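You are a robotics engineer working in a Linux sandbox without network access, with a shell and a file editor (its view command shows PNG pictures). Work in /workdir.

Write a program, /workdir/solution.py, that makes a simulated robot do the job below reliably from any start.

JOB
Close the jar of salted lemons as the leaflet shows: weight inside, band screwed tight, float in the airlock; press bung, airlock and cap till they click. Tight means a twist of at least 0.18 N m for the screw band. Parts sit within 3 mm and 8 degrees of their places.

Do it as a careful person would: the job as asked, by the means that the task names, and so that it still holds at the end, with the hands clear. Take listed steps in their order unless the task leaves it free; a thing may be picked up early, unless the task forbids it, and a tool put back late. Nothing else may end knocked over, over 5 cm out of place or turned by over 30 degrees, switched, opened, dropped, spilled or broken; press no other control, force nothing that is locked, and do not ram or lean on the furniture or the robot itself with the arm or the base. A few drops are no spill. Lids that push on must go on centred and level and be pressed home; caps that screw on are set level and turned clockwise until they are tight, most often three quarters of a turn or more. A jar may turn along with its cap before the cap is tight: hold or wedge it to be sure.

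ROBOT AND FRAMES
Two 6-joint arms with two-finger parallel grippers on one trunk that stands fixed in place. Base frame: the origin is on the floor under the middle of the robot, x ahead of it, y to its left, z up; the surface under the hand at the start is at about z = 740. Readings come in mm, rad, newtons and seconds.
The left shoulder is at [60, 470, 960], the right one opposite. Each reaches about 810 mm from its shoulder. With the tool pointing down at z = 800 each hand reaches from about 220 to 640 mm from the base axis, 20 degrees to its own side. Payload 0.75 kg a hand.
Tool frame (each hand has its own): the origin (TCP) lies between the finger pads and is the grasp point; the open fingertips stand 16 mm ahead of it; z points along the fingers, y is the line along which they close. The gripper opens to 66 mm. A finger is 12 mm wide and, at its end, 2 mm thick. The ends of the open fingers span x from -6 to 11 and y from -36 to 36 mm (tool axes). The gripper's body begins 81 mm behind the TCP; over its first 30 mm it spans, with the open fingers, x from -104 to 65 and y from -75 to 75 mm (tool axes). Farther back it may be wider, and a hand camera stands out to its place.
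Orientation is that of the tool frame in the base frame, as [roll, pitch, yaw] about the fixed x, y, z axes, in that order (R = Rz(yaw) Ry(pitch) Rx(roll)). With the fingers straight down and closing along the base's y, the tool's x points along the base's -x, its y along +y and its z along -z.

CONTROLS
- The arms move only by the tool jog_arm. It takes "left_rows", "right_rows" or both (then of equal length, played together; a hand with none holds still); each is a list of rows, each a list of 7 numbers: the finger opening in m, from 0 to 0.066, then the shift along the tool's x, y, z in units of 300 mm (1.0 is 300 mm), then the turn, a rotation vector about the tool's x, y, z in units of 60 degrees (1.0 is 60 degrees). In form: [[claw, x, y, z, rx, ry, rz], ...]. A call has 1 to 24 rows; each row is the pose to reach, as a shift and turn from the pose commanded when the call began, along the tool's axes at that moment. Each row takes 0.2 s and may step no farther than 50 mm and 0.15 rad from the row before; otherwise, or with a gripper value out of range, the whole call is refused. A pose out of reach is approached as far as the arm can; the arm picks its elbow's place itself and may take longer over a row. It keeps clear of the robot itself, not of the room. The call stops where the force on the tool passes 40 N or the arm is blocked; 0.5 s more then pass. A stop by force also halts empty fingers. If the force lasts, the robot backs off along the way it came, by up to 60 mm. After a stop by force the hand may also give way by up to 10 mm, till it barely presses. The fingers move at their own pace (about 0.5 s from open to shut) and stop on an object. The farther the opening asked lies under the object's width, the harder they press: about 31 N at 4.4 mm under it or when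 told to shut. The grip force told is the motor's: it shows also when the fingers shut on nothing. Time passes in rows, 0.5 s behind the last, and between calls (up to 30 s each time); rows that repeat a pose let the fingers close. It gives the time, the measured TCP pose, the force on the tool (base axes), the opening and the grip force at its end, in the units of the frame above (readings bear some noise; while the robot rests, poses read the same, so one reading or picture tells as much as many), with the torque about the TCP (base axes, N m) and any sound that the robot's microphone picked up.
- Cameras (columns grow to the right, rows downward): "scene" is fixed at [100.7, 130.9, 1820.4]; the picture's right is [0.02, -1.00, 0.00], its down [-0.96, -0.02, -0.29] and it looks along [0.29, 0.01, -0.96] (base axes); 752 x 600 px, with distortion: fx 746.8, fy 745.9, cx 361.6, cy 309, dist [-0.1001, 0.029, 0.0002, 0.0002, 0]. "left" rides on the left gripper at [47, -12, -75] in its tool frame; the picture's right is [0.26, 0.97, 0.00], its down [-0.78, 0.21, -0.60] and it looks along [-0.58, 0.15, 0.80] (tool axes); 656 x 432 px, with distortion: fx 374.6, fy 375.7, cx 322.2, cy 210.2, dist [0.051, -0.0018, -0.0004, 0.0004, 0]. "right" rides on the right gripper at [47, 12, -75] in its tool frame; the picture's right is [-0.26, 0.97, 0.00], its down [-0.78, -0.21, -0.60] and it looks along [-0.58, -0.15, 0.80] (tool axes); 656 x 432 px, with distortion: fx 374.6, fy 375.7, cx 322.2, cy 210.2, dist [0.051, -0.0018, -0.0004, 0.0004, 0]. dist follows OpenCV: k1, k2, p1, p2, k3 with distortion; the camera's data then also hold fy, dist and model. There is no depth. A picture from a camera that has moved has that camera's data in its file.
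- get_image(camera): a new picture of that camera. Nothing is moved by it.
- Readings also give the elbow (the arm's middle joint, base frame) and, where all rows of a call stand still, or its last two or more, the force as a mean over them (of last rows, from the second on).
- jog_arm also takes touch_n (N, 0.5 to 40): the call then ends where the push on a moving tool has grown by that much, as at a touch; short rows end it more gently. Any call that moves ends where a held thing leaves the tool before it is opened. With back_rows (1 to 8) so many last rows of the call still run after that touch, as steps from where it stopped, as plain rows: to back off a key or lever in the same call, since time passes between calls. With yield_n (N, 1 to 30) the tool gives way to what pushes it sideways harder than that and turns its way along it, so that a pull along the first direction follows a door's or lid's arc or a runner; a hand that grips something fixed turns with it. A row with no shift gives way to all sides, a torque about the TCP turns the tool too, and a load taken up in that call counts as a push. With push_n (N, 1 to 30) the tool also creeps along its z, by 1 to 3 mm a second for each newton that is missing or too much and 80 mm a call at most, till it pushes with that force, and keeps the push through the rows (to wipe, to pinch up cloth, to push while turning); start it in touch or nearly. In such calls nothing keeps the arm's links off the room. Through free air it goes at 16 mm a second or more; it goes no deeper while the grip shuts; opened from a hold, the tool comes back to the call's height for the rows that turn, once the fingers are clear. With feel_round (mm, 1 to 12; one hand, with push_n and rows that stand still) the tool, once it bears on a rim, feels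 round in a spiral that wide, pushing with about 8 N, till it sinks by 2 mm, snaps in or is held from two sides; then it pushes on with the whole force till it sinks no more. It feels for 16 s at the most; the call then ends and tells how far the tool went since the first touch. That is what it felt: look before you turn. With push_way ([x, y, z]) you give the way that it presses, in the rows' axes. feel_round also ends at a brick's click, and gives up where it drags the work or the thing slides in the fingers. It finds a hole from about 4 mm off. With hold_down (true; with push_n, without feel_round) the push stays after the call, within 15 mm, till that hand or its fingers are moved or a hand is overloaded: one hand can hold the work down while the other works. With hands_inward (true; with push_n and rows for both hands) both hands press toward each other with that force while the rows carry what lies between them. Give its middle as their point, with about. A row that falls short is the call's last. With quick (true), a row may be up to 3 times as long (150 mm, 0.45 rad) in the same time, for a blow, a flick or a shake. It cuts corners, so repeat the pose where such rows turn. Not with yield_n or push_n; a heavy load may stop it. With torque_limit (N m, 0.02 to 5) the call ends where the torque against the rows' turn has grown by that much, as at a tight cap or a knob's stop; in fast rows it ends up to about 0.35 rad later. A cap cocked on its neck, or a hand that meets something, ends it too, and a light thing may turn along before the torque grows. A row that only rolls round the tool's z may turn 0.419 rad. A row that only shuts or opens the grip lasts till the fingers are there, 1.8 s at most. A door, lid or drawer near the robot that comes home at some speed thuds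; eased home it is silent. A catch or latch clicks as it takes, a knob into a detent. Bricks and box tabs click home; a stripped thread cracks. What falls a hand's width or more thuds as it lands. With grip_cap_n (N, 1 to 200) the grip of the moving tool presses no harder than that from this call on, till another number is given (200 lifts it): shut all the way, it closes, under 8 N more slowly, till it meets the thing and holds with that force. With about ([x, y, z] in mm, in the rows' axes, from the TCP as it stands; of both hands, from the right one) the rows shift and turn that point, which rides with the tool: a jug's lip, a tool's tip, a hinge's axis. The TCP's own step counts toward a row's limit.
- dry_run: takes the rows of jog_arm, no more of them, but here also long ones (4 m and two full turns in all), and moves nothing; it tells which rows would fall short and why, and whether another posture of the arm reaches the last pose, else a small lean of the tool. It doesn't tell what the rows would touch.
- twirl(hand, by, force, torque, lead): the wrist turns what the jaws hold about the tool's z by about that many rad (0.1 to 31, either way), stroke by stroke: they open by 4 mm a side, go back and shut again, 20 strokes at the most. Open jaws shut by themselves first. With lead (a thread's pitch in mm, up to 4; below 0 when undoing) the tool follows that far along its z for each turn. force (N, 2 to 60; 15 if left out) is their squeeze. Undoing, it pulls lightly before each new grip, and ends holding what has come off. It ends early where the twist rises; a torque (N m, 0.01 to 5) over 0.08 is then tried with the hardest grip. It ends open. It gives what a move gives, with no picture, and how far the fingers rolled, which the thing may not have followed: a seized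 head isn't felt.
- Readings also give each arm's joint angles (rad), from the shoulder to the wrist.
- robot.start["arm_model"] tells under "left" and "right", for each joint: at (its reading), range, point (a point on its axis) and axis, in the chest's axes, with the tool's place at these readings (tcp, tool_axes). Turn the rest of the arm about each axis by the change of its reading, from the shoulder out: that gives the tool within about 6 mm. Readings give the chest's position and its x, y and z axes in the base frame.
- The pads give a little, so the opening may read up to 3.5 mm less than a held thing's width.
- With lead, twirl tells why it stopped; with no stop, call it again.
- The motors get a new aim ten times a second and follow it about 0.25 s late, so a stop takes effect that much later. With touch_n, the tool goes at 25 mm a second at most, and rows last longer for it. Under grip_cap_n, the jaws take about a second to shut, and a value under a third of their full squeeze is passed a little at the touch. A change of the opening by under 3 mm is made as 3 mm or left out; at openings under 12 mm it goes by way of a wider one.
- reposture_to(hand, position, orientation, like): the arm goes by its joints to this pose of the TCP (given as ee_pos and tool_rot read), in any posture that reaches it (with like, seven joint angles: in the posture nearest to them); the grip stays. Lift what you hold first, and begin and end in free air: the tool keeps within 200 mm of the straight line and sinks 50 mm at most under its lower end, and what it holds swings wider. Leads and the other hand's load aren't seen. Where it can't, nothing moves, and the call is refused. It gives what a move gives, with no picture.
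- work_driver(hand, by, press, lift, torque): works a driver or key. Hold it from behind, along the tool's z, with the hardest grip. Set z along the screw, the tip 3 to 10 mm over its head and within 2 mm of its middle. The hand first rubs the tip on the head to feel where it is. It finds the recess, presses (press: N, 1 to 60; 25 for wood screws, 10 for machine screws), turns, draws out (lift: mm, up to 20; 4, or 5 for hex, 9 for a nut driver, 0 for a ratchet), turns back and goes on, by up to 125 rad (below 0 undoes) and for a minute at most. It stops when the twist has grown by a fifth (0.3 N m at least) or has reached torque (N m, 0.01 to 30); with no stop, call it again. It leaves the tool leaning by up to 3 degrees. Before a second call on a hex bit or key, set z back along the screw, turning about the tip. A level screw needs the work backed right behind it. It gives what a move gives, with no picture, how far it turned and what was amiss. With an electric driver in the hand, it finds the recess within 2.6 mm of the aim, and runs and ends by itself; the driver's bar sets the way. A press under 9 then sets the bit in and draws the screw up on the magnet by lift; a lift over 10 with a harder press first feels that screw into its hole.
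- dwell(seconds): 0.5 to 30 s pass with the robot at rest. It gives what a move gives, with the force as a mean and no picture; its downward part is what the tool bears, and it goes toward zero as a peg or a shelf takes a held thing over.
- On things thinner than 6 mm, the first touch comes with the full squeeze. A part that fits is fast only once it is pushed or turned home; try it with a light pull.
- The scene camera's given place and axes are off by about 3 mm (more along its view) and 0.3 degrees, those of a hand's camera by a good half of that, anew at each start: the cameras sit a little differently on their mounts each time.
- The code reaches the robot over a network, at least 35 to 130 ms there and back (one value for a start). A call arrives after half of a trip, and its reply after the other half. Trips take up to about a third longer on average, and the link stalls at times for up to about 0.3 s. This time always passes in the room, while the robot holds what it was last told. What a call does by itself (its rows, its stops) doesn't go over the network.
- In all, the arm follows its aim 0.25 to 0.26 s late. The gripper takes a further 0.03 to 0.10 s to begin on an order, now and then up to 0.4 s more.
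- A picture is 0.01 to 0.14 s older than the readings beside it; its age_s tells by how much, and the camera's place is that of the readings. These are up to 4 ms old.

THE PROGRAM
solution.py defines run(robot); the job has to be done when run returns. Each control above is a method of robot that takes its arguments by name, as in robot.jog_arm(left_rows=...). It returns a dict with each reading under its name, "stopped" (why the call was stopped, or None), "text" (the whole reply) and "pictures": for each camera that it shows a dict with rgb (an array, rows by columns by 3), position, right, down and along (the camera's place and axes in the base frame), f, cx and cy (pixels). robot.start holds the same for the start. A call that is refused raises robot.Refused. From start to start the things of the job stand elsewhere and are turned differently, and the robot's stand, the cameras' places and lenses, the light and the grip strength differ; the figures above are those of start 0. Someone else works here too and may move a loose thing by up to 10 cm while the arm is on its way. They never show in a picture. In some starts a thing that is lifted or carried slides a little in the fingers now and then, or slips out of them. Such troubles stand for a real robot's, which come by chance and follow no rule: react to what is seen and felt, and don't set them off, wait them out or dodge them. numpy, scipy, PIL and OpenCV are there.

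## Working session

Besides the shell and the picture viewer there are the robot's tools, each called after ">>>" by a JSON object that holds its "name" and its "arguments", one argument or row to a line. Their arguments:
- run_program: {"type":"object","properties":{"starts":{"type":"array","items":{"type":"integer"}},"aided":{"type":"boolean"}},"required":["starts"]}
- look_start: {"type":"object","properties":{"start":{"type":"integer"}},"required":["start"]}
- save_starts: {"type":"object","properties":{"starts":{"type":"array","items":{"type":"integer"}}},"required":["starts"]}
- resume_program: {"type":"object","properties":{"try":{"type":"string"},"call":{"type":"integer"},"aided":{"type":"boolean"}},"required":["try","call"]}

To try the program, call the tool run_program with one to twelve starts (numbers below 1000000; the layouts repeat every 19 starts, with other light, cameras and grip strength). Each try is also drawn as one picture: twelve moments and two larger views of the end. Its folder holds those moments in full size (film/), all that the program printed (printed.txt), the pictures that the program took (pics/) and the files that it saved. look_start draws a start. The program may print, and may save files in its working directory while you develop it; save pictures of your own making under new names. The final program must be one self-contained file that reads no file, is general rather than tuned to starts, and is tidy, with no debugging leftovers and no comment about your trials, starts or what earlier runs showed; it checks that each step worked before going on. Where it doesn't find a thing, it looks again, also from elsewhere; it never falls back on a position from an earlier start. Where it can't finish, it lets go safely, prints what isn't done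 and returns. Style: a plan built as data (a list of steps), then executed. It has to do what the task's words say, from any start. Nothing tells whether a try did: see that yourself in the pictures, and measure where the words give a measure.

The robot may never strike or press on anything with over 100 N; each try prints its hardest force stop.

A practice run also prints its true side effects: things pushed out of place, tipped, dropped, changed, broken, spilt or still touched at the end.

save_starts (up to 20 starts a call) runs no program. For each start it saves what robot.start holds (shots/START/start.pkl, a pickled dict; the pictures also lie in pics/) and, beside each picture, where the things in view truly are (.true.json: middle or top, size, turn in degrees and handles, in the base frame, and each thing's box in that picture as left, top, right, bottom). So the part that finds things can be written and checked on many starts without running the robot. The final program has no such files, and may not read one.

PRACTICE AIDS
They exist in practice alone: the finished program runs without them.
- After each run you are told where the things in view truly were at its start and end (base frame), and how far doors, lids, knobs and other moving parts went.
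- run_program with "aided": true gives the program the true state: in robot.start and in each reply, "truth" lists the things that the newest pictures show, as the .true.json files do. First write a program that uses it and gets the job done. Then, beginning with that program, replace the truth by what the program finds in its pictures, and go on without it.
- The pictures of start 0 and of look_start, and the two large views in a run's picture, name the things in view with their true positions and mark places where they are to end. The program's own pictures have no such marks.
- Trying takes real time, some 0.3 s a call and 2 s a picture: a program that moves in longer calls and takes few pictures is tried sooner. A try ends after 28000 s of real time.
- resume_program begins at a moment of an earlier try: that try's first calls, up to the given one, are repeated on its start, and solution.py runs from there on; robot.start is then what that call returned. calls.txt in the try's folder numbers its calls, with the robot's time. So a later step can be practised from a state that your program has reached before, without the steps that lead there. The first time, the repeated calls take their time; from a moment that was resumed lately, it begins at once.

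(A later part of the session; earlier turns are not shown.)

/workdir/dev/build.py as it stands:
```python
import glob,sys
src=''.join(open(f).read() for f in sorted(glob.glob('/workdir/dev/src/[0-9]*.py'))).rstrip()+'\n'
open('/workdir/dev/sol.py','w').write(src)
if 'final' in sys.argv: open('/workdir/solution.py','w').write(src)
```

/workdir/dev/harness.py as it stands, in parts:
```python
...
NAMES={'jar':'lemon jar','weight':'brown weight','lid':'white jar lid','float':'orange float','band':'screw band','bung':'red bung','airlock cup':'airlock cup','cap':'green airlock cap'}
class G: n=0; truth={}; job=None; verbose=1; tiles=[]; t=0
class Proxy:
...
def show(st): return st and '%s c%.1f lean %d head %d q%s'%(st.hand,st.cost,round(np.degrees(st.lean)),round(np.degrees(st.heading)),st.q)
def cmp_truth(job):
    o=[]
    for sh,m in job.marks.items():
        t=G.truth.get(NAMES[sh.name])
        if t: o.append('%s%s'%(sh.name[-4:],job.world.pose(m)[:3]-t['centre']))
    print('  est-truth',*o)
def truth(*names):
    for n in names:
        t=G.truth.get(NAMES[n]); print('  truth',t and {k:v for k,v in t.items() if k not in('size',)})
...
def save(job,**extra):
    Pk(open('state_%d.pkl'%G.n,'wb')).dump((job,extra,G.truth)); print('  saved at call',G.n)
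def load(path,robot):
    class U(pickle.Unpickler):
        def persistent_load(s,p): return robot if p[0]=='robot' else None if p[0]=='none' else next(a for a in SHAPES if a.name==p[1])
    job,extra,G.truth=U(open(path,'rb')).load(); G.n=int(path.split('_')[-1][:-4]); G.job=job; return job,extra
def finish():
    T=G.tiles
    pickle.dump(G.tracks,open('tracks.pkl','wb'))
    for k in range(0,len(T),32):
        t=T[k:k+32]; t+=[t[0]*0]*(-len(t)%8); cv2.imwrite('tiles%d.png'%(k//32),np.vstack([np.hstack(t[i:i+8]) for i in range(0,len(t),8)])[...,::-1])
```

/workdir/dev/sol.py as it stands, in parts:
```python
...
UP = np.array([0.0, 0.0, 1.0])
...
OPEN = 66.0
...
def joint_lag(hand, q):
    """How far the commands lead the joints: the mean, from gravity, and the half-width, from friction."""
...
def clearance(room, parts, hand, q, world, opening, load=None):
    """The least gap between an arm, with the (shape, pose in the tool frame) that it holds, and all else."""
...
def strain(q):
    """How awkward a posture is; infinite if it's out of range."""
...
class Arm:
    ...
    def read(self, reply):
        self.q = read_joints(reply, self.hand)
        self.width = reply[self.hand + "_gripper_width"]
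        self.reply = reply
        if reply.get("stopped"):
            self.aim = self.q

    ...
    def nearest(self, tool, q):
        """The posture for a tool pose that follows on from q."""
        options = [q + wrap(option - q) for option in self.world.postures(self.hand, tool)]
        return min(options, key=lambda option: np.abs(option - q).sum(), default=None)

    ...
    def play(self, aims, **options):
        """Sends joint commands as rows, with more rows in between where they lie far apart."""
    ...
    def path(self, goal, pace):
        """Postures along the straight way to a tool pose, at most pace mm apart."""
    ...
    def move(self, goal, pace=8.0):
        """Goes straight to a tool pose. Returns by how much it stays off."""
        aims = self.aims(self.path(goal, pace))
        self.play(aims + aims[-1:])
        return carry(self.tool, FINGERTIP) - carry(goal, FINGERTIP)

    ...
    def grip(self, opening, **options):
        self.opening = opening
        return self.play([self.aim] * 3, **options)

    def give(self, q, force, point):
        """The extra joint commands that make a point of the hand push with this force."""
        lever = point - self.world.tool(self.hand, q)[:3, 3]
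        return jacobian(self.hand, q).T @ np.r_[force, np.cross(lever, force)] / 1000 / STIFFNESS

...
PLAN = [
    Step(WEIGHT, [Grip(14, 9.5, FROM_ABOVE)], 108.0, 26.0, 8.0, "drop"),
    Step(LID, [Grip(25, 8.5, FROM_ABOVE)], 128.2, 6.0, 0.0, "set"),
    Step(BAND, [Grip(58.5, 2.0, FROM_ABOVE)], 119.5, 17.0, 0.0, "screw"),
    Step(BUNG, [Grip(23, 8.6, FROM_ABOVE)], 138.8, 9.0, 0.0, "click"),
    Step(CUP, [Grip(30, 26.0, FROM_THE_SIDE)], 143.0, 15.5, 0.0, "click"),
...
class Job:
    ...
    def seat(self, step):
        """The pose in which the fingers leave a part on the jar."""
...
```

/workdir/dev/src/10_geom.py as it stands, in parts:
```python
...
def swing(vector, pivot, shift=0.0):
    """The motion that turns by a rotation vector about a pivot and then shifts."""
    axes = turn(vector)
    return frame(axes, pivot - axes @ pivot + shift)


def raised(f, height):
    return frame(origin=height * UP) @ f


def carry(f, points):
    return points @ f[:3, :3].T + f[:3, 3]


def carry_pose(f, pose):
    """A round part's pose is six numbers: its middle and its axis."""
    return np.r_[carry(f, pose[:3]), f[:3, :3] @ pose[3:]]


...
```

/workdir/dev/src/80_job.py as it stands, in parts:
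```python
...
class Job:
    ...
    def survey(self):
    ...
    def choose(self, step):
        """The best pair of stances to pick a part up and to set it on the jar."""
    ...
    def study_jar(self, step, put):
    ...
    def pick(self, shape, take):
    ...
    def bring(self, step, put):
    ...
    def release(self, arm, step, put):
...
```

```bash
cd /workdir; cat dev/src/75_grasp.py dev/src/80_job.py; cat dev/harness.py; cat solution.py
```

```text
# ---------------------------------------------------------------- choosing a grasp

PINCH = np.array([3.0, 0.0, 12.0])  # the point of the tool frame that lies on a held part's axis

# A part is this wide between the fingers, whose tips stay above the floor (a height over its foot);
# the leans are the angles between the fingers and its axis that suit the grip.
Grip = namedtuple("Grip", "width floor leans")
FROM_ABOVE = np.radians([0, 8, 16, 24, 32, 40, 48])
FROM_THE_SIDE = np.radians([50, 60, 70, 80, 90])

Stance = namedtuple("Stance", "cost hand grip lean heading q")


def gape(grip):
    return float(np.clip(grip.width + 16, 34, OPEN))


def grasp(shape, pose, grip, lean, heading):
    """The tool frame that holds a part in this pose."""
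    side = np.cross(UP, pose[3:]) if abs(pose[5]) < 0.7 else np.cross(pose[3:], [1.0, 0, 0])
    axes = np.c_[np.cross(unit(side), pose[3:]), unit(side), pose[3:]] @ tool_axes(heading, lean)
    return frame(axes, shape.point(pose, grip.floor + 6 + 3 * abs(np.sin(lean))) - axes @ PINCH)


def best_stance(world, room, parts, hand, shape, pose, grip, lean, rise, stroke=0.0):
    """The best way for a hand to hold a part in a pose at this lean, or None.

    The hand must also be free to rise by that much and to turn the part by the stroke.
    """
    options = []
    for heading in np.arange(36) * np.pi / 18:
        tool = grasp(shape, pose, grip, lean, heading)
        if tool[2, 2] > 0.1:
            continue
        others = [raised(tool, rise)] + [swing(UP * a, pose[:3]) @ tool for a in (stroke / 2, -stroke / 2) if stroke]
        for way, q in enumerate(world.postures(hand, tool)):
            more = [world.postures(hand, other)[way:way + 1] for other in others] if strain(q) < np.inf else [[]]
            if all(more) and all(np.abs(m[0] - q).max() < 0.6 + stroke for m in more):
                options.append((max(strain(q), *(strain(m[0]) for m in more)), heading, [q, *(m[0] for m in more)]))
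    best = None
    for cost, heading, qs in sorted(options, key=lambda option: option[0]):
        if cost >= (best.cost if best else np.inf):
            break
        gap = min(clearance(room, parts, hand, q, world, gape(grip)) for q in qs)
        cost += 3 * max(0, 1 - gap / 12) ** 2 + 10 * (gap < 0)
        if best is None or cost < best.cost:
            best = Stance(cost, hand, grip, lean, heading, qs[0])
    return best


# ---------------------------------------------------------------- the job

# Where the foot of the part ends over the table, how far above that it can first touch, and
# how far above that the fingers leave it.
Step = namedtuple("Step", "shape grips seat entry drop finish")
PLAN = [
    Step(WEIGHT, [Grip(14, 9.5, FROM_ABOVE)], 108.0, 26.0, 8.0, "drop"),
    Step(LID, [Grip(25, 8.5, FROM_ABOVE)], 128.2, 6.0, 0.0, "set"),
    Step(BAND, [Grip(58.5, 2.0, FROM_ABOVE)], 119.5, 17.0, 0.0, "screw"),
    Step(BUNG, [Grip(23, 8.6, FROM_ABOVE)], 138.8, 9.0, 0.0, "click"),
    Step(CUP, [Grip(30, 26.0, FROM_THE_SIDE)], 143.0, 15.5, 0.0, "click"),
    Step(FLOAT, [Grip(18, 22.0, FROM_ABOVE)], 161.0, 44.0, 19.0, "drop"),
    Step(CAP, [Grip(38.7, 1.0, FROM_ABOVE)], 194.0, 11.0, 0.0, "click"),
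]

# Tool poses for the left hand, mirrored for the right: x, y, z, heading and lean.
PARK = (270, 440, 1040, -0.3, 0.0)
LOOKOUTS = [(350, 330, 980, 0.0, -0.1), (320, 120, 980, 0.0, -0.1), (300, 200, 970, -0.9, 0.1),
            (500, 260, 990, -1.8, 0.0)]


class Job:
    def __init__(self, robot):
        self.robot = robot
        self.world = World(robot.start)
        self.arms = {hand: Arm(robot, self.world, hand) for hand in SIDE}
        self.marks = {}
        self.stack = []
        self.room = None
        self.held = None

    # Looking

    def look(self, camera):
        data = self.robot.get_image(camera=camera)["pictures"][camera]
        if camera == "scene":
            return View(camera, None, Picture(data))
        arm = self.arms[camera]
        return View(camera, arm.q, Picture(data, self.world.mount(camera), arm.width))

    def others(self, view, shape):
        """What may hide a part in a view."""
        others = in_view(self.world, view, [mark for mark in self.marks.values() if mark.shape is not shape])
        if self.held and self.held[0] is not shape and view.camera != "scene":
            others.append((self.held[0], carry_pose(inverse(view.picture.mount), self.held[1])))
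        return others

    def measure(self, view, shape, slack=1.0):
        """Measures a part where it is believed to be. Returns the sighting, or None if it's out of view."""
        mark = self.marks[shape]
        pose, covariance = self.world.predict(view, mark)
        others = self.others(view, shape)
        if pose[2] < 40 or view.picture.outline(shape, pose, others)[4] < 0.3:
            return None
        sighting = view.picture.track(shape, pose, 2 * covariance + spread(slack, 0.02), others)
        if sighting and sighting.quality > FAINT + 0.05:
            self.world.add(view, mark, sighting)
        return sighting

    def lookout(self, hand, place):
        x, y, z, heading, lean = place
        tool = frame(tool_axes(heading * SIDE[hand], lean), [x, y * SIDE[hand], z])
        return min(self.world.postures(hand, tool), key=lambda q: abs(q[3]))

    def survey(self):
        for hand, arm in self.arms.items():
            arm.swing_to(self.lookout(hand, PARK))
        views = [self.look("scene")]
        for hand, arm in self.arms.items():
            for place in LOOKOUTS:
                arm.swing_to(self.lookout(hand, place))
                views.append(self.look(hand))
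            arm.swing_to(self.lookout(hand, PARK))
        self.marks = calibrate(self.world, views)
        for shape in SHAPES:
            if shape not in self.marks:
                mark = find(self.world, shape, views, list(self.marks.values()), shape is CUP)
                if mark:
                    self.marks[shape] = mark
        self.world.sightings = []
        for view in views:
            for shape in self.marks:
                self.measure(view, shape, 1.5)
        self.world.solve()
        self.room = Room(self.world, views)
        self.stack = [JAR]

    # Moving about

    def parts(self, *left_out):
        return [(shape, self.world.pose(mark)) for shape, mark in self.marks.items() if shape not in left_out]

    def travel(self, arm, goal):
        """Goes to a posture by the shortest of some ways that keeps clear of everything."""
        hand, parts = arm.hand, self.parts()

        def gap(q):
            return clearance(self.room, parts, hand, q, self.world, arm.width, self.held)

        def lifted(q, height):
            tool = self.world.tool(hand, q)
            for inward in (0.0, 0.1, 0.2, 0.3):
                shift = height * UP + inward * (shoulder(hand) - tool[:3, 3]) * [1, 1, 0]
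                higher = arm.nearest(frame(origin=shift) @ tool, q)
                if higher is not None and strain(higher) < np.inf and np.abs(higher - q).max() < 1.5:
                    return higher
            return q

        def worst(a, b):
            """The least gap on a leg; at its own ends the way needn't be any clearer than they are."""
            stops = np.linspace(a, b, 4 + int(np.abs(b - a) @ [30, 30, 25, 12, 12, 8]))
            return min(gap(q) + (25 - min(ends[0], 25)) * ramp(1 - np.linalg.norm(q - arm.q) / 0.3)
                       + (25 - min(ends[1], 25)) * ramp(1 - np.linalg.norm(q - goal) / 0.3) for q in stops)

        ends, best = (gap(arm.q), gap(goal)), (-np.inf,)
        for first, second in ((0, 0), (0, 60), (60, 0), (60, 60), (130, 60), (60, 130), (130, 130), (220, 60),
                              (60, 220), (220, 130), (130, 220), (220, 220)):
            way = [lifted(arm.q, first)] * (first > 0) + [lifted(goal, second)] * (second > 0) + [goal]
            least = min(worst(a, b) for a, b in zip([arm.q] + way, way))
            if least > best[0]:
                best = least, way
            if least > 20:
                break
        for q in best[1]:
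            arm.swing_to(q)
        return best[0]

    def park(self, arm):
        q = self.lookout(arm.hand, PARK)
        if np.abs(q - arm.q).max() > 0.1:
            self.travel(arm, q)

    def take_turn(self, hand):
        for arm in self.arms.values():
            if arm.hand != hand:
                self.park(arm)
        return self.arms[hand]

    # Planning

    def seat(self, step):
        """The pose in which the fingers leave a part on the jar."""
        below = self.stack[-1] if step.shape not in (LID, BAND, BUNG) else (LID if step.shape is BUNG else JAR)
        if below is FLOAT:
            below = CUP
        pose = self.world.pose(self.marks[below])
        under = next((other.seat for other in PLAN if other.shape is below), 0.0)
        axis = pose[3:] if below is CUP else UP
        top = below.point(pose, below.height)
        return np.r_[top + axis * (step.seat + step.drop + step.shape.height / 2 - under - below.height), axis]

    def choose(self, step):
        """The best pair of stances to pick a part up and to set it on the jar."""
        shape, best = step.shape, (np.inf, None, None)
        pose, seat = self.world.pose(self.marks[shape]), self.seat(step)
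        stroke = 1.0 if step.finish == "screw" else 0.0
        for hand in SIDE:
            for grip in step.grips:
                for lean in sorted({*grip.leans, *-grip.leans}, key=abs):
                    cost = (abs(lean) / 0.5) ** 2 if grip.leans is FROM_ABOVE else 0.0
                    if cost > best[0]:
                        continue
                    put = best_stance(self.world, self.room, self.parts(shape, *self.stack), hand, shape, seat, grip,
                                      lean, step.entry - step.drop + 25, stroke)
                    if put is None or cost + put.cost > best[0]:
                        continue
                    take = best_stance(self.world, self.room, self.parts(shape), hand, shape, pose, grip, lean, 40)
                    if take and cost + put.cost + take.cost < best[0]:
                        best = cost + put.cost + take.cost, take, put
        return best

    # Handling

    def hover(self, arm, tool, q):
        self.travel(arm, arm.nearest(tool, q))

    def study_jar(self, step, put):
        arm = self.take_turn(put.hand)
        if arm.opening < OPEN:
            arm.grip(OPEN)
        tool = grasp(step.shape, self.seat(step), put.grip, put.lean, put.heading)
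        self.hover(arm, raised(tool, step.entry - step.drop + 15), put.q)
        view = self.look(arm.hand)
        for shape in self.stack:
            if shape is not WEIGHT:
                self.measure(view, shape)
        self.world.solve()

    def pick(self, shape, take):
        arm = self.take_turn(take.hand)

        def goal():
            return grasp(shape, self.world.pose(self.marks[shape]), take.grip, take.lean, take.heading)

        pose = self.world.pose(self.marks[shape])
        top = pose[2] + abs(pose[5]) * shape.height / 2 + np.hypot(*pose[3:5]) * shape.radius
        rise = top + 12 - carry(goal(), FINGERTIP)[2]
        arm.grip(gape(take.grip))
        self.hover(arm, raised(goal(), rise + 8), take.q)
        arm.move(raised(goal(), rise))
        sighting = self.measure(self.look(arm.hand), shape, 2.0)
        if not sighting or sighting.quality < FAINT + 0.05:
            raise Setback("it isn't where it was")
        self.world.solve()
        for height in (rise - 6, 5, 0):
            arm.move(raised(goal(), height))
        pose = carry_pose(inverse(arm.tool), self.world.pose(self.marks[shape]))
        arm.grip(0.0)
        if abs(arm.width - take.grip.width) > 4.5:
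            raise Setback("the fingers didn't get it")
        axis = unit(pose[3:] * [1, 0, 1])
        self.held = shape, np.r_[pose[:3] * [1, 0, 1], axis]
        del self.marks[shape]
        arm.move(raised(arm.tool, 35))

    def measure_held(self, view):
        shape, pose = self.held
        to_camera = inverse(view.picture.mount)
        both = np.kron(np.eye(2), to_camera[:3, :3])
        covariance = both @ np.diag(np.square([1.5, 0.7, 1.5, 0.08, 0.03, 0.08])) @ both.T
        sighting = view.picture.track(shape, carry_pose(to_camera, pose), covariance)
        if not sighting or sighting.quality < FAINT:
            raise Setback("it isn't in the fingers")
        self.held = shape, carry_pose(view.picture.mount, sighting.pose)

    def holding_at(self, tool, target):
        """The tool frame, turned as little as may be, that brings the held part to the target pose."""
        axis = tool[:3, :3] @ self.held[1][3:]
        normal = np.cross(axis, target[3:])
        axes = turn(unit(normal) * np.arctan2(np.linalg.norm(normal), axis @ target[3:])) @ tool[:3, :3]
        return frame(axes, target[:3] - axes @ self.held[1][:3])

    def bring(self, step, put):
        arm, above = self.arms[put.hand], step.entry - step.drop
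        planned = grasp(step.shape, self.seat(step), put.grip, put.lean, put.heading)

        def goal():
            return self.holding_at(planned, self.seat(step))

        self.hover(arm, raised(goal(), above + 22), put.q)
        arm.move(raised(goal(), above + 12))
        view = self.look(arm.hand)
        self.measure_held(view)
        for height in (above + 7, above + 4, above + 1.5):
            arm.move(raised(goal(), height), 4)
        return goal()

    def release(self, arm, step, put):
        pose = carry_pose(arm.tool, self.held[1])
        arm.grip(min(OPEN, put.grip.width + 8))
        self.held = None
        pose[2] -= step.drop
        mark = self.marks[step.shape] = self.world.mark(step.shape, pose)
        self.world.expect(mark.index, np.eye(6), pose, [2, 2, 2, 0.05, 0.05, 0.05])
        self.stack.append(step.shape)
        arm.move(raised(arm.tool, 30))
        arm.grip(OPEN)
        self.world.solve()
        view = self.look(arm.hand)
        for shape in self.stack:
            self.measure(view, shape)
        self.world.solve()


"""dev only: traces a Job, saves its state for resuming, draws overlays"""
import sys, os, pickle, time, glob; sys.path.insert(0,'/workdir/dev')
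import sol; from sol import *
np.set_printoptions(precision=1,suppress=True,linewidth=200)
NAMES={'jar':'lemon jar','weight':'brown weight','lid':'white jar lid','float':'orange float','band':'screw band','bung':'red bung','airlock cup':'airlock cup','cap':'green airlock cap'}
class G: n=0; truth={}; job=None; verbose=1; tiles=[]; t=0
class Proxy:
    def __init__(s,r): s.r=r; s.start=r.start; s.Refused=r.Refused; s.note(r.start)
    def note(s,r):
        for t in r.get('truth') or []: G.truth[t['name']]=t
    def __getattr__(s,k):
        f=getattr(s.r,k)
        def g(**kw):
            G.n+=1
            try: r=f(**kw)
            except s.r.Refused as e: print('  #%d %s REFUSED %s'%(G.n,k,e)); raise
            s.note(r); G.last=r
            extra=[l for l in r.get('text','').split('\n') if l and not l.startswith(('time_s','left_','right_','chest','truth','left joints','right joints')) and k!='get_image']
            if r.get('stopped') or (extra and G.verbose>1) or 'sound' in r.get('text',''): print('  #%d %s stopped=%s %s'%(G.n,k,r.get('stopped'),[e[:160] for e in extra]))
            return r
        return g
def wrap_(cls,name,after):
    f=getattr(cls,name)
    def g(*a,**k):
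        r=f(*a,**k); after(r,*a,**k); return r
    setattr(cls,name,g)
def tile(pic,shape,pose,label,exp=None):
    u=pic.project(pose[:3]); r=(shape.size*1.25+3)*pic.focal[0]/max(pose[2],30); k=120/r
    im=cv2.warpAffine(pic.rgb,np.array([[k,0,120-k*u[0]],[0,k,120-k*u[1]]]),(240,240),flags=cv2.INTER_CUBIC)
    for p in pic.outline(shape,pose,getattr(pic,'oth',()))[1][::2 if k<2 else 1]: cv2.circle(im,tuple(np.round(((p-u)*k+120)*16).astype(int)),11,(255,0,255),-1,cv2.LINE_AA,4)
    cv2.putText(im,label,(2,14),0,.5,(0,0,0),3); cv2.putText(im,label,(2,14),0,.5,(255,255,0),1); G.tiles.append(im)
def on_track(r,pic,shape,exp,cov,others=()):
    if not G.job or G.job.room is None: return
    pic.oth=others; tile(pic,shape,r.pose if r else exp,'#%d %s %s'%(G.n,shape.name[-6:],'%d'%(r.quality*100) if r else None))
    G.tracks.append(dict(n=G.n,shape=shape.name,exp=exp,cov=cov,others=[(a.name,b) for a,b in others],mount=pic.mount,opening=pic.opening,r=r and tuple(r)))
    if r and G.verbose:
        R=pic.mount[:3,:3] if pic.mount is not None else np.eye(3)
        print('  #%d see %s q%.2f sh%.2f d(tool)'%(G.n,shape.name,r.quality,r.shown),R@(r.pose-exp)[:3],'tilt',np.degrees(R@(r.pose-exp)[3:]),'rng %d'%np.linalg.norm(r.pose[:3]))
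G.tracks=[]
wrap_(Picture,'track',on_track)
def on_move(r,arm,goal,*a,**k):
    if G.verbose>1: print('  #%d move z%.1f off'%(G.n,carry(goal,FINGERTIP)[2]-TABLE),r,'F',np.array(arm.reply[arm.hand+'_ft_force']))
wrap_(Arm,'move',on_move)
wrap_(Arm,'grip',lambda r,arm,w,**k: G.verbose and w<1 and print('  #%d grip width %.1f force %.1f'%(G.n,arm.width,r[arm.hand+'_gripper_force'])))
wrap_(Job,'travel',lambda r,job,arm,q: (G.verbose>1 or (r or 99)<15) and print('  #%d travel %s gap %s'%(G.n,arm.hand,r)))
def show(st): return st and '%s c%.1f lean %d head %d q%s'%(st.hand,st.cost,round(np.degrees(st.lean)),round(np.degrees(st.heading)),st.q)
def cmp_truth(job):
    o=[]
    for sh,m in job.marks.items():
        t=G.truth.get(NAMES[sh.name])
        if t: o.append('%s%s'%(sh.name[-4:],job.world.pose(m)[:3]-t['centre']))
    print('  est-truth',*o)
def truth(*names):
    for n in names:
        t=G.truth.get(NAMES[n]); print('  truth',t and {k:v for k,v in t.items() if k not in('size',)})
class Pk(pickle.Pickler):
    def persistent_id(s,o):
        if isinstance(o,Shape): return ('shape',o.name)
        if isinstance(o,Proxy): return ('robot',)
        if isinstance(o,Picture): return ('none',)
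def save(job,**extra):
    Pk(open('state_%d.pkl'%G.n,'wb')).dump((job,extra,G.truth)); print('  saved at call',G.n)
def load(path,robot):
    class U(pickle.Unpickler):
        def persistent_load(s,p): return robot if p[0]=='robot' else None if p[0]=='none' else next(a for a in SHAPES if a.name==p[1])
    job,extra,G.truth=U(open(path,'rb')).load(); G.n=int(path.split('_')[-1][:-4]); G.job=job; return job,extra
def finish():
    T=G.tiles
    pickle.dump(G.tracks,open('tracks.pkl','wb'))
    for k in range(0,len(T),32):
        t=T[k:k+32]; t+=[t[0]*0]*(-len(t)%8); cv2.imwrite('tiles%d.png'%(k//32),np.vstack([np.hstack(t[i:i+8]) for i in range(0,len(t),8)])[...,::-1])
import sys; sys.path.insert(0,'/workdir/dev')
from harness import *
def run(robot):
    robot=Proxy(robot); G.verbose=1
    try:
        job,ex=load('/workdir/runs/012_start34/state_110.pkl',robot); step=PLAN[2]; goal,put=ex['goal'],ex['put']
        arm=job.arms[put.hand]; h=arm.hand; seat=job.seat(step)
        def st(lab):
            p=carry_pose(arm.tool,job.held[1]); r=arm.reply
            print(lab,'#%d'%G.n,'pos',p[:3]-seat[:3],'q5 %.3f lag5 %.1f'%(arm.q[5],1000*(arm.aim-arm.q)[5]),'F',np.array(r[h+'_ft_force']),'Tz %.2f'%r[h+'_torque'][2],end=' ')
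        def tr():
            robot.get_image(camera=h); print([(n,G.truth[NAMES[n]]['centre'][2],G.truth[NAMES[n]]['yaw']) for n in('band','jar','lid')])
        goal=raised(goal,7.5)
        arm.move(arm.tool); arm.grip(OPEN); arm.move(swing(2.5*UP,seat[:3])@goal); arm.move(swing(2.5*UP,seat[:3])@goal); arm.grip(0); st('grip'); tr(); save(job,goal=goal,put=put)
        a=-2.5
        for k in range(20):
            qs=[]; q=arm.q
            for i in range(2):
                a+=.125; q=arm.nearest(raised(swing(-a*UP,seat[:3])@goal,-min(3,(a+2.5))),q); qs.append(q)
            aims=[q+joint_lag(h,q)[0]+arm.give(q,-8*UP,seat[:3]) for q in qs]
            arm.play(aims+aims[-1:]); st('a%.2f'%(a+2.5)); tr()
            if abs(arm.reply[h+'_torque'][2])>2.5: break
    finally: finish()
```

View /workdir/start0/pics/000_scene.png

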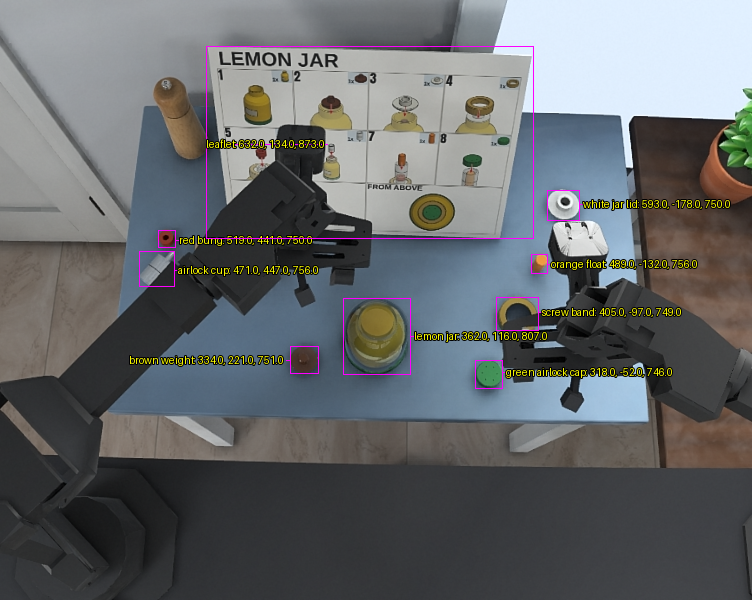

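```bash
cd /workdir; cat runs/012_start34/printed.txt | tail -40; tail -25 runs/012_start34/calls.txt | cut -c1-200; cat start0/pics/000_scene.true.json 2>/dev/null | head -c 3000; ls start0/pics shots | head -30
```

```text
band cost 0.0 right c0.0 lean 0 head 30 q[ 0.5  0.3  2.4 -0.   0.4 -0. ] | right c0.0 lean 0 head 60 q[ 1.1  0.5  1.4 -0.   1.2  0.1]
  #75 see lid q0.67 sh1.00 d(tool) [-0.3  0.1 -0.2] tilt [0.1 0.  0. ] rng 120
  #80 see band q0.61 sh1.00 d(tool) [ 0.7  0.1 -1.4] tilt [-0.  -0.2  0. ] rng 121
  #84 grip width 56.9 force 33.2
  #89 see band q0.59 sh0.99 d(tool) [ 1.  -0.1 -0.7] tilt [-0.7 -0.7  0. ] rng 98
  held [ 3.2 -0.1 10.3] [ -0.7  -0.7 -57.3]
  saved at call 92
z12 #93 pos [-0.2 -0.5 12.7] tilt [-0.2 -0. ] q5 0.07 lag5 2.8 F [2.  1.6 5.2] Tz 0.05
z8 #94 pos [-0.4 -0.5 10.1] tilt [ 0.  -0.2] q5 0.07 lag5 3.6 F [ 1.9  3.3 11.2] Tz 0.02
z4 #95 pos [-0.2 -0.3 10.1] tilt [-0.  -0.3] q5 0.07 lag5 4.6 F [-1.6 -3.9 17. ] Tz 0.01
z0 #96 pos [ 0.1 -0.3 10. ] tilt [-0.3 -0.4] q5 0.07 lag5 1.2 F [ -3.8 -10.8  20.5] Tz -0.03
press #97 pos [ 0.1 -0.3 10. ] tilt [-0.3 -0.4] q5 0.07 lag5 -1.2 F [-4.4 -5.  17.3] Tz 0.05
    [('band', [299.0, -50.0, 878.0], -131.0, 0), ('jar', [299.0, -50.0, 807.0], -23.0, 0), ('lid', [300.0, -51.0, 879.0], 20.0, 0)]
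a0.3 #99 pos [ 0.1 -0.1  9.5] tilt [-0.3 -0.5] q5 0.35 lag5 15.0 F [ -6.  -10.1  15.7] Tz 0.04
a0.6 #100 pos [ 0.1 -0.2  9.1] tilt [-0.3 -0.7] q5 0.66 lag5 12.8 F [ -5.6 -10.8  15.7] Tz 0.09
a0.9 #101 pos [-0.3  0.   9. ] tilt [-0.3 -0.5] q5 0.95 lag5 16.0 F [ -6.9 -10.5  15.1] Tz 0.12
    [('band', [299.0, -50.0, 877.0], 178.0, 0), ('jar', [299.0, -50.0, 807.0], -23.0, 0), ('lid', [300.0, -51.0, 879.0], 20.0, 0)]
a1.2 #103 pos [-0.  -0.   8.8] tilt [-0.4 -0.6] q5 1.25 lag5 13.8 F [-2.8 -4.4 15.5] Tz 0.10
a1.5 #104 pos [-0.1  0.1  8.7] tilt [-0.5 -0.5] q5 1.55 lag5 9.3 F [-0.1 -1.1 15.9] Tz 0.14
a1.8 #105 pos [-0.2  0.5  8.4] tilt [-0.4 -0.5] q5 1.85 lag5 11.4 F [-2.7 -5.  16.3] Tz 0.10
    [('band', [300.0, -50.0, 877.0], 127.0, 0), ('jar', [299.0, -50.0, 807.0], -23.0, 0), ('lid', [300.0, -51.0, 879.0], 20.0, 0)]
a2.1 #107 pos [0.2 0.7 8.2] tilt [-0.5 -0.4] q5 2.15 lag5 11.6 F [-2.4 -3.5 15.7] Tz 0.15
a2.4 #108 pos [0.1 0.7 7.8] tilt [-0.5 -0.2] q5 2.44 lag5 12.2 F [ -6.8 -10.8  14.7] Tz 0.14
a2.7 #109 pos [0.5 0.7 7.5] tilt [-0.4 -0.3] q5 2.75 lag5 2.8 F [ 2.7  3.8 17.7] Tz 0.05
    [('band', [300.0, -50.0, 876.0], 74.0, 0), ('jar', [299.0, -50.0, 807.0], -23.0, 0), ('lid', [300.0, -51.0, 879.0], 20.0, 0)]
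  saved at call 110
86 105.8 s reposture_to
87 106.8 s reposture_to
88 108.0 s jog_arm
89 108.3 s get_image
90 109.5 s jog_arm
91 110.5 s jog_arm
92 111.5 s jog_arm
93 112.9 s jog_arm
94 114.1 s jog_arm
95 115.5 s jog_arm
96 117.1 s jog_arm
97 119.0 s jog_arm
98 119.1 s get_image
99 120.5 s jog_arm
100 121.9 s jog_arm
101 123.3 s jog_arm
102 123.4 s get_image
103 124.8 s jog_arm
104 126.2 s jog_arm
105 127.5 s jog_arm
106 127.6 s get_image
107 129.0 s jog_arm
108 130.4 s jog_arm
109 131.8 s jog_arm
110 131.9 s get_image
shots:
0
1
10
11
12
13
14
15
16
17
18
2
3
4
5
6
7
8
9

start0/pics:
000_left.json
000_left.png
000_right.json
000_right.png
000_scene.json
000_scene.png
```

```bash
cd /workdir; python dev/build.py; cat > solution.py <<'E'
import sys; sys.path.insert(0,'/workdir/dev')
from harness import *
def run(robot):
    robot=Proxy(robot); G.verbose=1
    try:
        job,ex=load('/workdir/runs/012_start34/state_110.pkl',robot); step=PLAN[2]; goal,put=ex['goal'],ex['put']
        arm=job.arms[put.hand]; h=arm.hand; seat=job.seat(step)
        def st(lab):
            p=carry_pose(arm.tool,job.held[1]); r=arm.reply
            print(lab,'#%d'%G.n,'pos',p[:3]-seat[:3],'q5 %.3f lag5 %.1f'%(arm.q[5],1000*(arm.aim-arm.q)[5]),'F',np.array(r[h+'_ft_force']),'Tz %.2f'%r[h+'_torque'][2],end=' ')
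        def tr():
            robot.get_image(camera=h); print([(n,G.truth[NAMES[n]]['centre'][2],G.truth[NAMES[n]]['yaw']) for n in('band','jar','lid')])
        goal=raised(goal,7.5)
        arm.move(arm.tool); arm.grip(OPEN)
        for a in (-1,1,2.5,2.5): arm.move(swing(a*UP,seat[:3])@goal)
        arm.grip(0); st('grip'); tr(); save(job,goal=goal,put=put)
        a=-2.5
        for k in range(20):
            qs=[]; q=arm.q
            for i in range(2):
                a+=.125; q=arm.nearest(raised(swing(-a*UP,seat[:3])@goal,-min(3,(a+2.5))),q); qs.append(q)
            aims=[q+joint_lag(h,q)[0]+arm.give(q,-8*UP,seat[:3]) for q in qs]
            arm.play(aims+aims[-1:]); st('a%.2f'%(a+2.5)); tr()
            if abs(arm.reply[h+'_torque'][2])>2.5 or arm.reply['stopped']: break
    finally: finish()
E
```

```text
(no output)
```

>>> {"name": "resume_program", "arguments": {
  "try": "012_start34",
  "call": 110,
  "aided": true
}}

```text
start 34: the program ran to its end; ended at 175 s after 48 calls; force stops 0; side effects: fj band is still touched; picture: runs/014_start34/film.png
truly, at the start (base frame, mm): lemon jar middle [299.0, -50.0, 807.0], turned -23.0 degrees; brown weight middle [259.0, 83.0, 751.0], turned 142.0 degrees; white jar lid middle [267.0, -190.0, 750.0], turned 10.0 degrees; orange float middle [418.0, 10.0, 756.0], turned 153.0 degrees; screw band middle [302.0, -353.0, 749.0], turned -161.0 degrees; red bung middle [344.0, 234.0, 750.0], turned 7.0 degrees; airlock cup middle [371.0, 159.0, 756.0], turned 151.0 degrees; green airlock cap middle [257.0, -275.0, 746.0], turned -1.0 degrees; airlock drainer middle [430.0, 187.0, 754.0], turned -91.0 degrees; leaflet middle [599.0, -54.0, 873.0], turned -85.0 degrees
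truly, at the end (base frame, mm): lemon jar middle [299.0, -50.0, 808.0], turned -23.0 degrees; brown weight middle [298.0, -51.0, 856.0], turned 133.0 degrees; white jar lid middle [299.0, -50.0, 879.0], turned 20.0 degrees; orange float middle [418.0, 10.0, 756.0], turned 153.0 degrees; screw band middle [299.0, -50.0, 873.0], turned 151.0 degrees; red bung middle [344.0, 234.0, 750.0], turned 7.0 degrees; airlock cup middle [371.0, 159.0, 756.0], turned 151.0 degrees; green airlock cap middle [257.0, -275.0, 746.0], turned -1.0 degrees; leaflet middle [599.0, -54.0, 873.0], turned -85.0 degrees; airlock drainer middle [430.0, 187.0, 754.0], turned -91.0 degrees
25 pos [0.1 0.2 6.7] q5 -1.455 lag5 12.8 F [1.3 0.8 5. ] Tz 0.07 [('band', 876.0, 19.0), ('jar', 807.0, -23.0), ('lid', 879.0, 20.0)]
a1.25 #127 pos [0.  0.4 6.3] q5 -1.208 lag5 17.8 F [-0.9 -1.4  4.5] Tz 0.02 [('band', 876.0, 5.0), ('jar', 808.0, -23.0), ('lid', 879.0, 20.0)]
a1.50 #129 pos [-0.2  0.3  6.3] q5 -0.955 lag5 17.1 F [ 1.2 -0.3  4.6] Tz 0.04 [('band', 875.0, -10.0), ('jar', 807.0, -23.0), ('lid', 879.0, 20.0)]
a1.75 #131 pos [-0.7 -0.   6. ] q5 -0.700 lag5 14.4 F [-0.6 -0.7  3.3] Tz 0.00 [('band', 875.0, -24.0), ('jar', 808.0, -22.0), ('lid', 879.0, 21.0)]
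a2.00 #133 pos [-0.7 -0.1  5.8] q5 -0.443 lag5 9.4 F [-3.8 -5.9  3.4] Tz 0.03 [('band', 875.0, -38.0), ('jar', 807.0, -22.0), ('lid', 879.0, 21.0)]
a2.25 #135 pos [-0.5 -0.   5.6] q5 -0.192 lag5 9.9 F [-1.6 -3.2  3.7] Tz 0.04 [('band', 875.0, -52.0), ('jar', 807.0, -22.0), ('lid', 879.0, 21.0)]
a2.50 #137 pos [-0.7 -0.3  5.6] q5 0.058 lag5 10.6 F [-4.3 -6.4  2. ] Tz 0.08 [('band', 875.0, -67.0), ('jar', 808.0, -22.0), ('lid', 879.0, 21.0)]
a2.75 #139 pos [-0.4 -0.3  5.3] q5 0.312 lag5 6.8 F [-5.6 -8.2  5. ] Tz -0.01 [('band', 875.0, -81.0), ('jar', 807.0, -22.0), ('lid', 879.0, 21.0)]
a3.00 #141 pos [-0.7 -0.2  5.2] q5 0.557 lag5 11.5 F [ -6.3 -10.9   3.2] Tz 0.08 [('band', 874.0, -95.0), ('jar', 807.0, -22.0), ('lid', 879.0, 21.0)]
a3.25 #143 pos [-0.6 -0.2  4.9] q5 0.808 lag5 9.8 F [ -5.3 -10.1   4.7] Tz 0.09 [('band', 874.0, -109.0), ('jar', 807.0, -22.0), ('lid', 879.0, 21.0)]
a3.50 #145 pos [-0.6 -0.1  4.8] q5 1.058 lag5 8.4 F [ -6.8 -11.1   3.7] Tz 0.12 [('band', 874.0, -124.0), ('jar', 808.0, -22.0), ('lid', 879.0, 21.0)]
a3.75 #147 pos [-0.5  0.1  4.5] q5 1.307 lag5 7.6 F [2.7 2.3 8.9] Tz 0.01 [('band', 874.0, -138.0), ('jar', 808.0, -22.0), ('lid', 879.0, 21.0)]
a4.00 #149 pos [-0.5  0.1  4.5] q5 1.552 lag5 10.2 F [ -6.6 -11.3   3. ] Tz 0.09 [('band', 874.0, -152.0), ('jar', 808.0, -22.0), ('lid', 879.0, 21.0)]
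a4.25 #151 pos [-0.3  0.4  4.3] q5 1.798 lag5 12.2 F [1.6 3.3 6.8] Tz 0.07 [('band', 874.0, -167.0), ('jar', 808.0, -22.0), ('lid', 879.0, 20.0)]
a4.50 #153 pos [-0.5  0.4  4.1] q5 2.051 lag5 6.7 F [3.8 7.  8.1] Tz 0.04 [('band', 874.0, 179.0), ('jar', 808.0, -22.0), ('lid', 879.0, 20.0)]
a4.75 #155 pos [-0.6  0.5  4.1] q5 2.299 lag5 6.6 F [-0.8 -0.7  9.4] Tz 0.03 [('band', 873.0, 165.0), ('jar', 808.0, -22.0), ('lid', 879.0, 20.0)]
a5.00 #157 pos [-0.5  0.7  3.8] q5 2.543 lag5 10.2 F [3.3 7.8 9.8] Tz 0.11 [('band', 873.0, 151.0), ('jar', 808.0, -23.0), ('lid', 879.0, 20.0)]
```

```bash
cd /workdir; ls runs/014_start34/*.pkl; tail -2 runs/014_start34/calls.txt; cat > solution.py <<'E'
import sys; sys.path.insert(0,'/workdir/dev')
from harness import *
def run(robot):
    robot=Proxy(robot); G.verbose=1
    try:
        job,ex=load('/workdir/runs/012_start34/state_110.pkl',robot); step=PLAN[2]; goal,put=ex['goal'],ex['put']; G.n=158
        arm=job.arms[put.hand]; h=arm.hand; seat=job.seat(step)
        def st(lab):
            p=carry_pose(arm.tool,job.held[1]); r=arm.reply
            print(lab,'#%d'%G.n,'pos',p[:3]-seat[:3],'q5 %.3f lag5 %.1f'%(arm.q[5],1000*(arm.aim-arm.q)[5]),'F',np.array(r[h+'_ft_force']),'Tz %.2f'%r[h+'_torque'][2],end=' ')
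        def tr():
            robot.get_image(camera=h); print([(G.truth[NAMES[n]]['centre'][2],G.truth[NAMES[n]]['yaw']) for n in('band','jar','lid')])
        q=arm.nearest(raised(swing(-2.5*UP,seat[:3])@goal,4.5),arm.q); arm.aim=q+joint_lag(h,q)[0]+arm.give(q,-8*UP,seat[:3]); arm.read(robot.dwell(seconds=.5))
        goal=raised(goal,3.8)
        arm.move(arm.tool); arm.grip(OPEN)
        for a in (-1,1,2.5,2.5): arm.move(swing(a*UP,seat[:3])@goal)
        arm.grip(0); st('grip'); tr(); save(job,goal=goal,put=put)
        a=-2.5
        for k in range(20):
            qs=[]; q=arm.q
            for i in range(2):
                a+=.125; q=arm.nearest(raised(swing(-a*UP,seat[:3])@goal,-(a+2.5)*.8),q); qs.append(q)
            aims=[q+joint_lag(h,q)[0]+arm.give(q,-4*UP,seat[:3]) for q in qs]
            arm.play(aims+aims[-1:]); st('a%.2f'%(a+2.5)); tr()
            if abs(arm.reply[h+'_torque'][2])>2.5 or arm.reply['stopped']: break
    finally: finish()
E
```

```text
runs/014_start34/state_118.pkl
runs/014_start34/tracks.pkl
157 175.0 s jog_arm
158 175.1 s get_image
```

>>> {"name": "resume_program", "arguments": {
  "try": "014_start34",
  "call": 158,
  "aided": true
}}

```text
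start 34: the program ran to its end; ended at 219 s after 49 calls; force stops 0; side effects: fj band is still touched; picture: runs/015_start34/film.png
truly, at the start (base frame, mm): lemon jar middle [299.0, -50.0, 807.0], turned -23.0 degrees; brown weight middle [259.0, 83.0, 751.0], turned 142.0 degrees; white jar lid middle [267.0, -190.0, 750.0], turned 10.0 degrees; orange float middle [418.0, 10.0, 756.0], turned 153.0 degrees; screw band middle [302.0, -353.0, 749.0], turned -161.0 degrees; red bung middle [344.0, 234.0, 750.0], turned 7.0 degrees; airlock cup middle [371.0, 159.0, 756.0], turned 151.0 degrees; green airlock cap middle [257.0, -275.0, 746.0], turned -1.0 degrees; airlock drainer middle [430.0, 187.0, 754.0], turned -91.0 degrees; leaflet middle [599.0, -54.0, 873.0], turned -85.0 degrees
truly, at the end (base frame, mm): lemon jar middle [302.0, -51.0, 807.0], turned 168.0 degrees; brown weight middle [302.0, -50.0, 855.0], turned -37.0 degrees; white jar lid middle [301.0, -50.0, 879.0], turned -150.0 degrees; orange float middle [418.0, 10.0, 756.0], turned 153.0 degrees; screw band middle [302.0, -51.0, 872.0], turned -132.0 degrees; red bung middle [344.0, 234.0, 750.0], turned 7.0 degrees; airlock cup middle [371.0, 159.0, 756.0], turned 151.0 degrees; green airlock cap middle [257.0, -275.0, 746.0], turned -1.0 degrees; leaflet middle [599.0, -54.0, 873.0], turned -85.0 degrees; airlock drainer middle [430.0, 187.0, 754.0], turned -91.0 degrees
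os [1.  0.3 4. ] q5 -2.208 lag5 8.8 F [-3.8 -7.3  0.1] Tz 0.00 [(873.0, 137.0), (807.0, -23.0), (879.0, 19.0)]
a0.50 #170 pos [ 1.1 -0.1  3.8] q5 -1.963 lag5 15.8 F [1.1 0.3 3.6] Tz 0.08 [(873.0, 123.0), (808.0, -23.0), (879.0, 19.0)]
a0.75 #172 pos [ 1.  -0.2  3.5] q5 -1.703 lag5 7.9 F [6.2 9.2 6.8] Tz -0.04 [(873.0, 108.0), (808.0, -23.0), (879.0, 19.0)]
a1.00 #174 pos [ 0.9 -0.4  3.4] q5 -1.457 lag5 14.4 F [2.4 4.4 4.8] Tz 0.01 [(873.0, 94.0), (808.0, -24.0), (879.0, 19.0)]
a1.25 #176 pos [ 0.5 -0.7  3.3] q5 -1.206 lag5 15.6 F [-4.8 -8.  -0.2] Tz 0.09 [(872.0, 79.0), (808.0, -24.0), (879.0, 19.0)]
a1.50 #178 pos [ 0.1 -0.9  3.2] q5 -0.948 lag5 10.2 F [-2.9 -6.4  1.5] Tz 0.00 [(872.0, 65.0), (808.0, -24.0), (879.0, 19.0)]
a1.75 #180 pos [-0.4 -1.2  3. ] q5 -0.696 lag5 10.4 F [-6.3 -8.4 -0.4] Tz 0.04 [(872.0, 51.0), (807.0, -24.0), (879.0, 19.0)]
a2.00 #182 pos [-0.9 -1.1  2.8] q5 -0.489 lag5 55.4 F [1.6 1.4 4. ] Tz 0.47 [(872.0, 39.0), (807.0, -25.0), (879.0, 18.0)]
a2.25 #184 pos [-2.7 -0.6  2.6] q5 -0.234 lag5 51.7 F [-3.3 -8.4  0.4] Tz 0.21 [(872.0, 24.0), (807.0, -37.0), (879.0, 5.0)]
a2.50 #186 pos [-4.6  0.3  2.5] q5 0.012 lag5 56.6 F [-2.6 -3.6  3. ] Tz 0.52 [(872.0, 11.0), (807.0, -50.0), (879.0, -8.0)]
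a2.75 #188 pos [-6.   0.7  2.4] q5 0.278 lag5 41.4 F [ -7.2 -11.3   0.6] Tz 0.41 [(872.0, -4.0), (807.0, -65.0), (879.0, -22.0)]
a3.00 #190 pos [-5.1  0.9  2.3] q5 0.520 lag5 48.6 F [-6.1 -7.7  0. ] Tz 0.32 [(872.0, -18.0), (807.0, -78.0), (879.0, -36.0)]
a3.25 #192 pos [-5.2  1.5  2.3] q5 0.775 lag5 43.0 F [-7.  -9.6  0.1] Tz 0.37 [(872.0, -33.0), (807.0, -93.0), (879.0, -51.0)]
a3.50 #194 pos [-2.7  0.7  2.2] q5 1.012 lag5 54.5 F [ 0.5 -0.6  4.2] Tz 0.40 [(872.0, -47.0), (807.0, -107.0), (879.0, -65.0)]
a3.75 #196 pos [-2.1  1.   2. ] q5 1.262 lag5 52.5 F [-3.5 -6.9  0.6] Tz 0.50 [(872.0, -61.0), (807.0, -121.0), (879.0, -79.0)]
a4.00 #198 pos [-1.8  1.3  2.2] q5 1.508 lag5 54.4 F [-2.7 -6.3  2.6] Tz 0.48 [(872.0, -75.0), (807.0, -136.0), (879.0, -93.0)]
a4.25 #200 pos [-1.5  1.6  2.1] q5 1.751 lag5 59.2 F [0.3 2.  5.2] Tz 0.48 [(872.0, -89.0), (807.0, -150.0), (879.0, -107.0)]
a4.50 #202 pos [-0.6  2.3  1.6] q5 2.002 lag5 55.5 F [3.2 4.6 5.4] Tz 0.49 [(872.0, -104.0), (807.0, -164.0), (879.0, -122.0)]
a4.75 #204 pos [0.7 2.1 1.2] q5 2.250 lag5 55.5 F [2.1 2.7 2.2] Tz 0.51 [(872.0, -118.0), (807.0, -178.0), (879.0, -136.0)]
a5.00 #206 pos [1.8 1.6 1. ] q5 2.496 lag5 57.2 F [3.8 4.9 2.7] Tz 0.42 [(872.0, -132.0), (807.0, 168.0), (879.0, -150.0)]
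```

```bash
cd /workdir; python - <<'E'
import re
p='dev/src/80_job.py'; s=open(p).read()
s=s.replace('108.0, 26.0, 8.0, "drop"','104.0, 30.0, 12.0, "drop"').replace('119.5, 17.0, 0.0, "screw"','122.4, 14.0, 7.1, "screw"')
s=s.rstrip()+'''

    def turning_range(self, arm, tool, q, pivot, way):
        """Postures, 0.1 rad apart, that take a hand round the upright through the pivot as far as it can go."""
        path, parts = [q], self.parts(*self.stack)
        while True:
            tool = swing(0.1 * way * UP, pivot) @ tool
            pair = [arm.nearest(raised(tool, height), path[-1]) for height in (0, 22)]
            if (any(q is None or strain(q) > 4 for q in pair) or np.abs(pair[0] - path[-1]).max() > 0.3
                    or clearance(self.room, parts, arm.hand, pair[0], self.world, OPEN) < 6):
                return path
            path.append(pair[0])

    def twist(self, arm):
        """Turns the held band clockwise as far as the arm can. Returns the angle and whether it resists."""
        start = arm.tool
        pivot = carry(start, self.held[1][:3])
        count = len(self.turning_range(arm, start, arm.q, pivot, -1))
        path = [arm.q]
        for angle in 0.1 * np.arange(1, count):
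            path.append(arm.nearest(swing(-angle * UP, pivot, -angle * PITCH / 2 / np.pi * UP) @ start, path[-1]))
        aims = [aim + arm.give(q, -10 * UP, pivot) for aim, q in zip(arm.aims(path), path)]
        arm.play([aims[0]] * 2)
        reply = arm.play(aims[1:] + aims[-1:], torque_limit=0.3)
        return count, reply
'''
s=s.replace('# Tool poses for the left hand','PITCH = 5.0\n\n# Tool poses for the left hand')
open(p,'w').write(s+'\n\n')
p='dev/harness.py'; s=open(p).read()
s=s.replace("def show(st)","G.log=[]\nwrap_(Arm,'read',lambda r,arm,rep: G.log.append(dict(n=G.n,hand=arm.hand,aim=getattr(arm,'aim',None),q=arm.q,F=rep[arm.hand+'_ft_force'],M=rep[arm.hand+'_torque'],w=arm.width,stopped=rep.get('stopped'),held=G.job and G.job.held and G.job.held[0].name)))\ndef show(st)")
s=s.replace("    pickle.dump(G.tracks,open('tracks.pkl','wb'))","    pickle.dump(G.tracks,open('tracks.pkl','wb')); pickle.dump(G.log,open('log.pkl','wb'))")
open(p,'w').write(s)
E
python dev/build.py; cat > solution.py <<'E'
import sys; sys.path.insert(0,'/workdir/dev')
from harness import *
def run(robot):
    robot=Proxy(robot); G.verbose=1
    try:
        job=G.job=Job(robot); job.survey(); cmp_truth(job)
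        for step in PLAN[:3]:
            cost,take,put=job.choose(step); print(step.shape.name,show(take),'|',show(put))
            job.study_jar(step,put); job.pick(step.shape,take); goal=job.bring(step,put); arm=job.arms[put.hand]; h=arm.hand
            arm.move(goal,3)
            if step.finish=='screw':
                seat=job.seat(step); save(job,put=put,goal=goal)
                def st(lab):
                    p=carry_pose(arm.tool,job.held[1]); r=arm.reply
                    print(lab,'#%d'%G.n,'pos',p[:3]-seat[:3],'q5 %.3f lag5 %.1f'%(arm.q[5],1000*(arm.aim-arm.q)[5]),'F',np.array(r[h+'_ft_force']),'Tz %.2f'%(r[h+'_torque']@arm.tool[:3,2]),end=' ')
                    robot.get_image(camera=h); print([(G.truth[NAMES[n]]['centre'],G.truth[NAMES[n]]['yaw']) for n in('band','jar')])
                st('set')
                for k in range(12):
                    n,r=job.twist(arm); st('tw%d'%n)
                    if r['stopped']: print(r['text']); break
                    arm.move(arm.tool); tool=arm.tool; pivot=carry(tool,job.held[1][:3]); q=arm.q; arm.grip(OPEN)
                    back=job.turning_range(arm,tool,q,pivot,1); arm.move(raised(tool,20))
                    tool=job.world.tool(h,back[-1]); arm.play(arm.aims([arm.nearest(raised(job.world.tool(h,b),20),b) for b in back]))
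                    arm.move(raised(tool,8)); arm.move(tool); arm.grip(0); st('grip')
                arm.move(arm.tool)
            job.release(arm,step._replace(drop=0) if step.finish=='screw' else step,put); cmp_truth(job)
        save(job)
    finally: finish()
E
```

```text
(no output)
```

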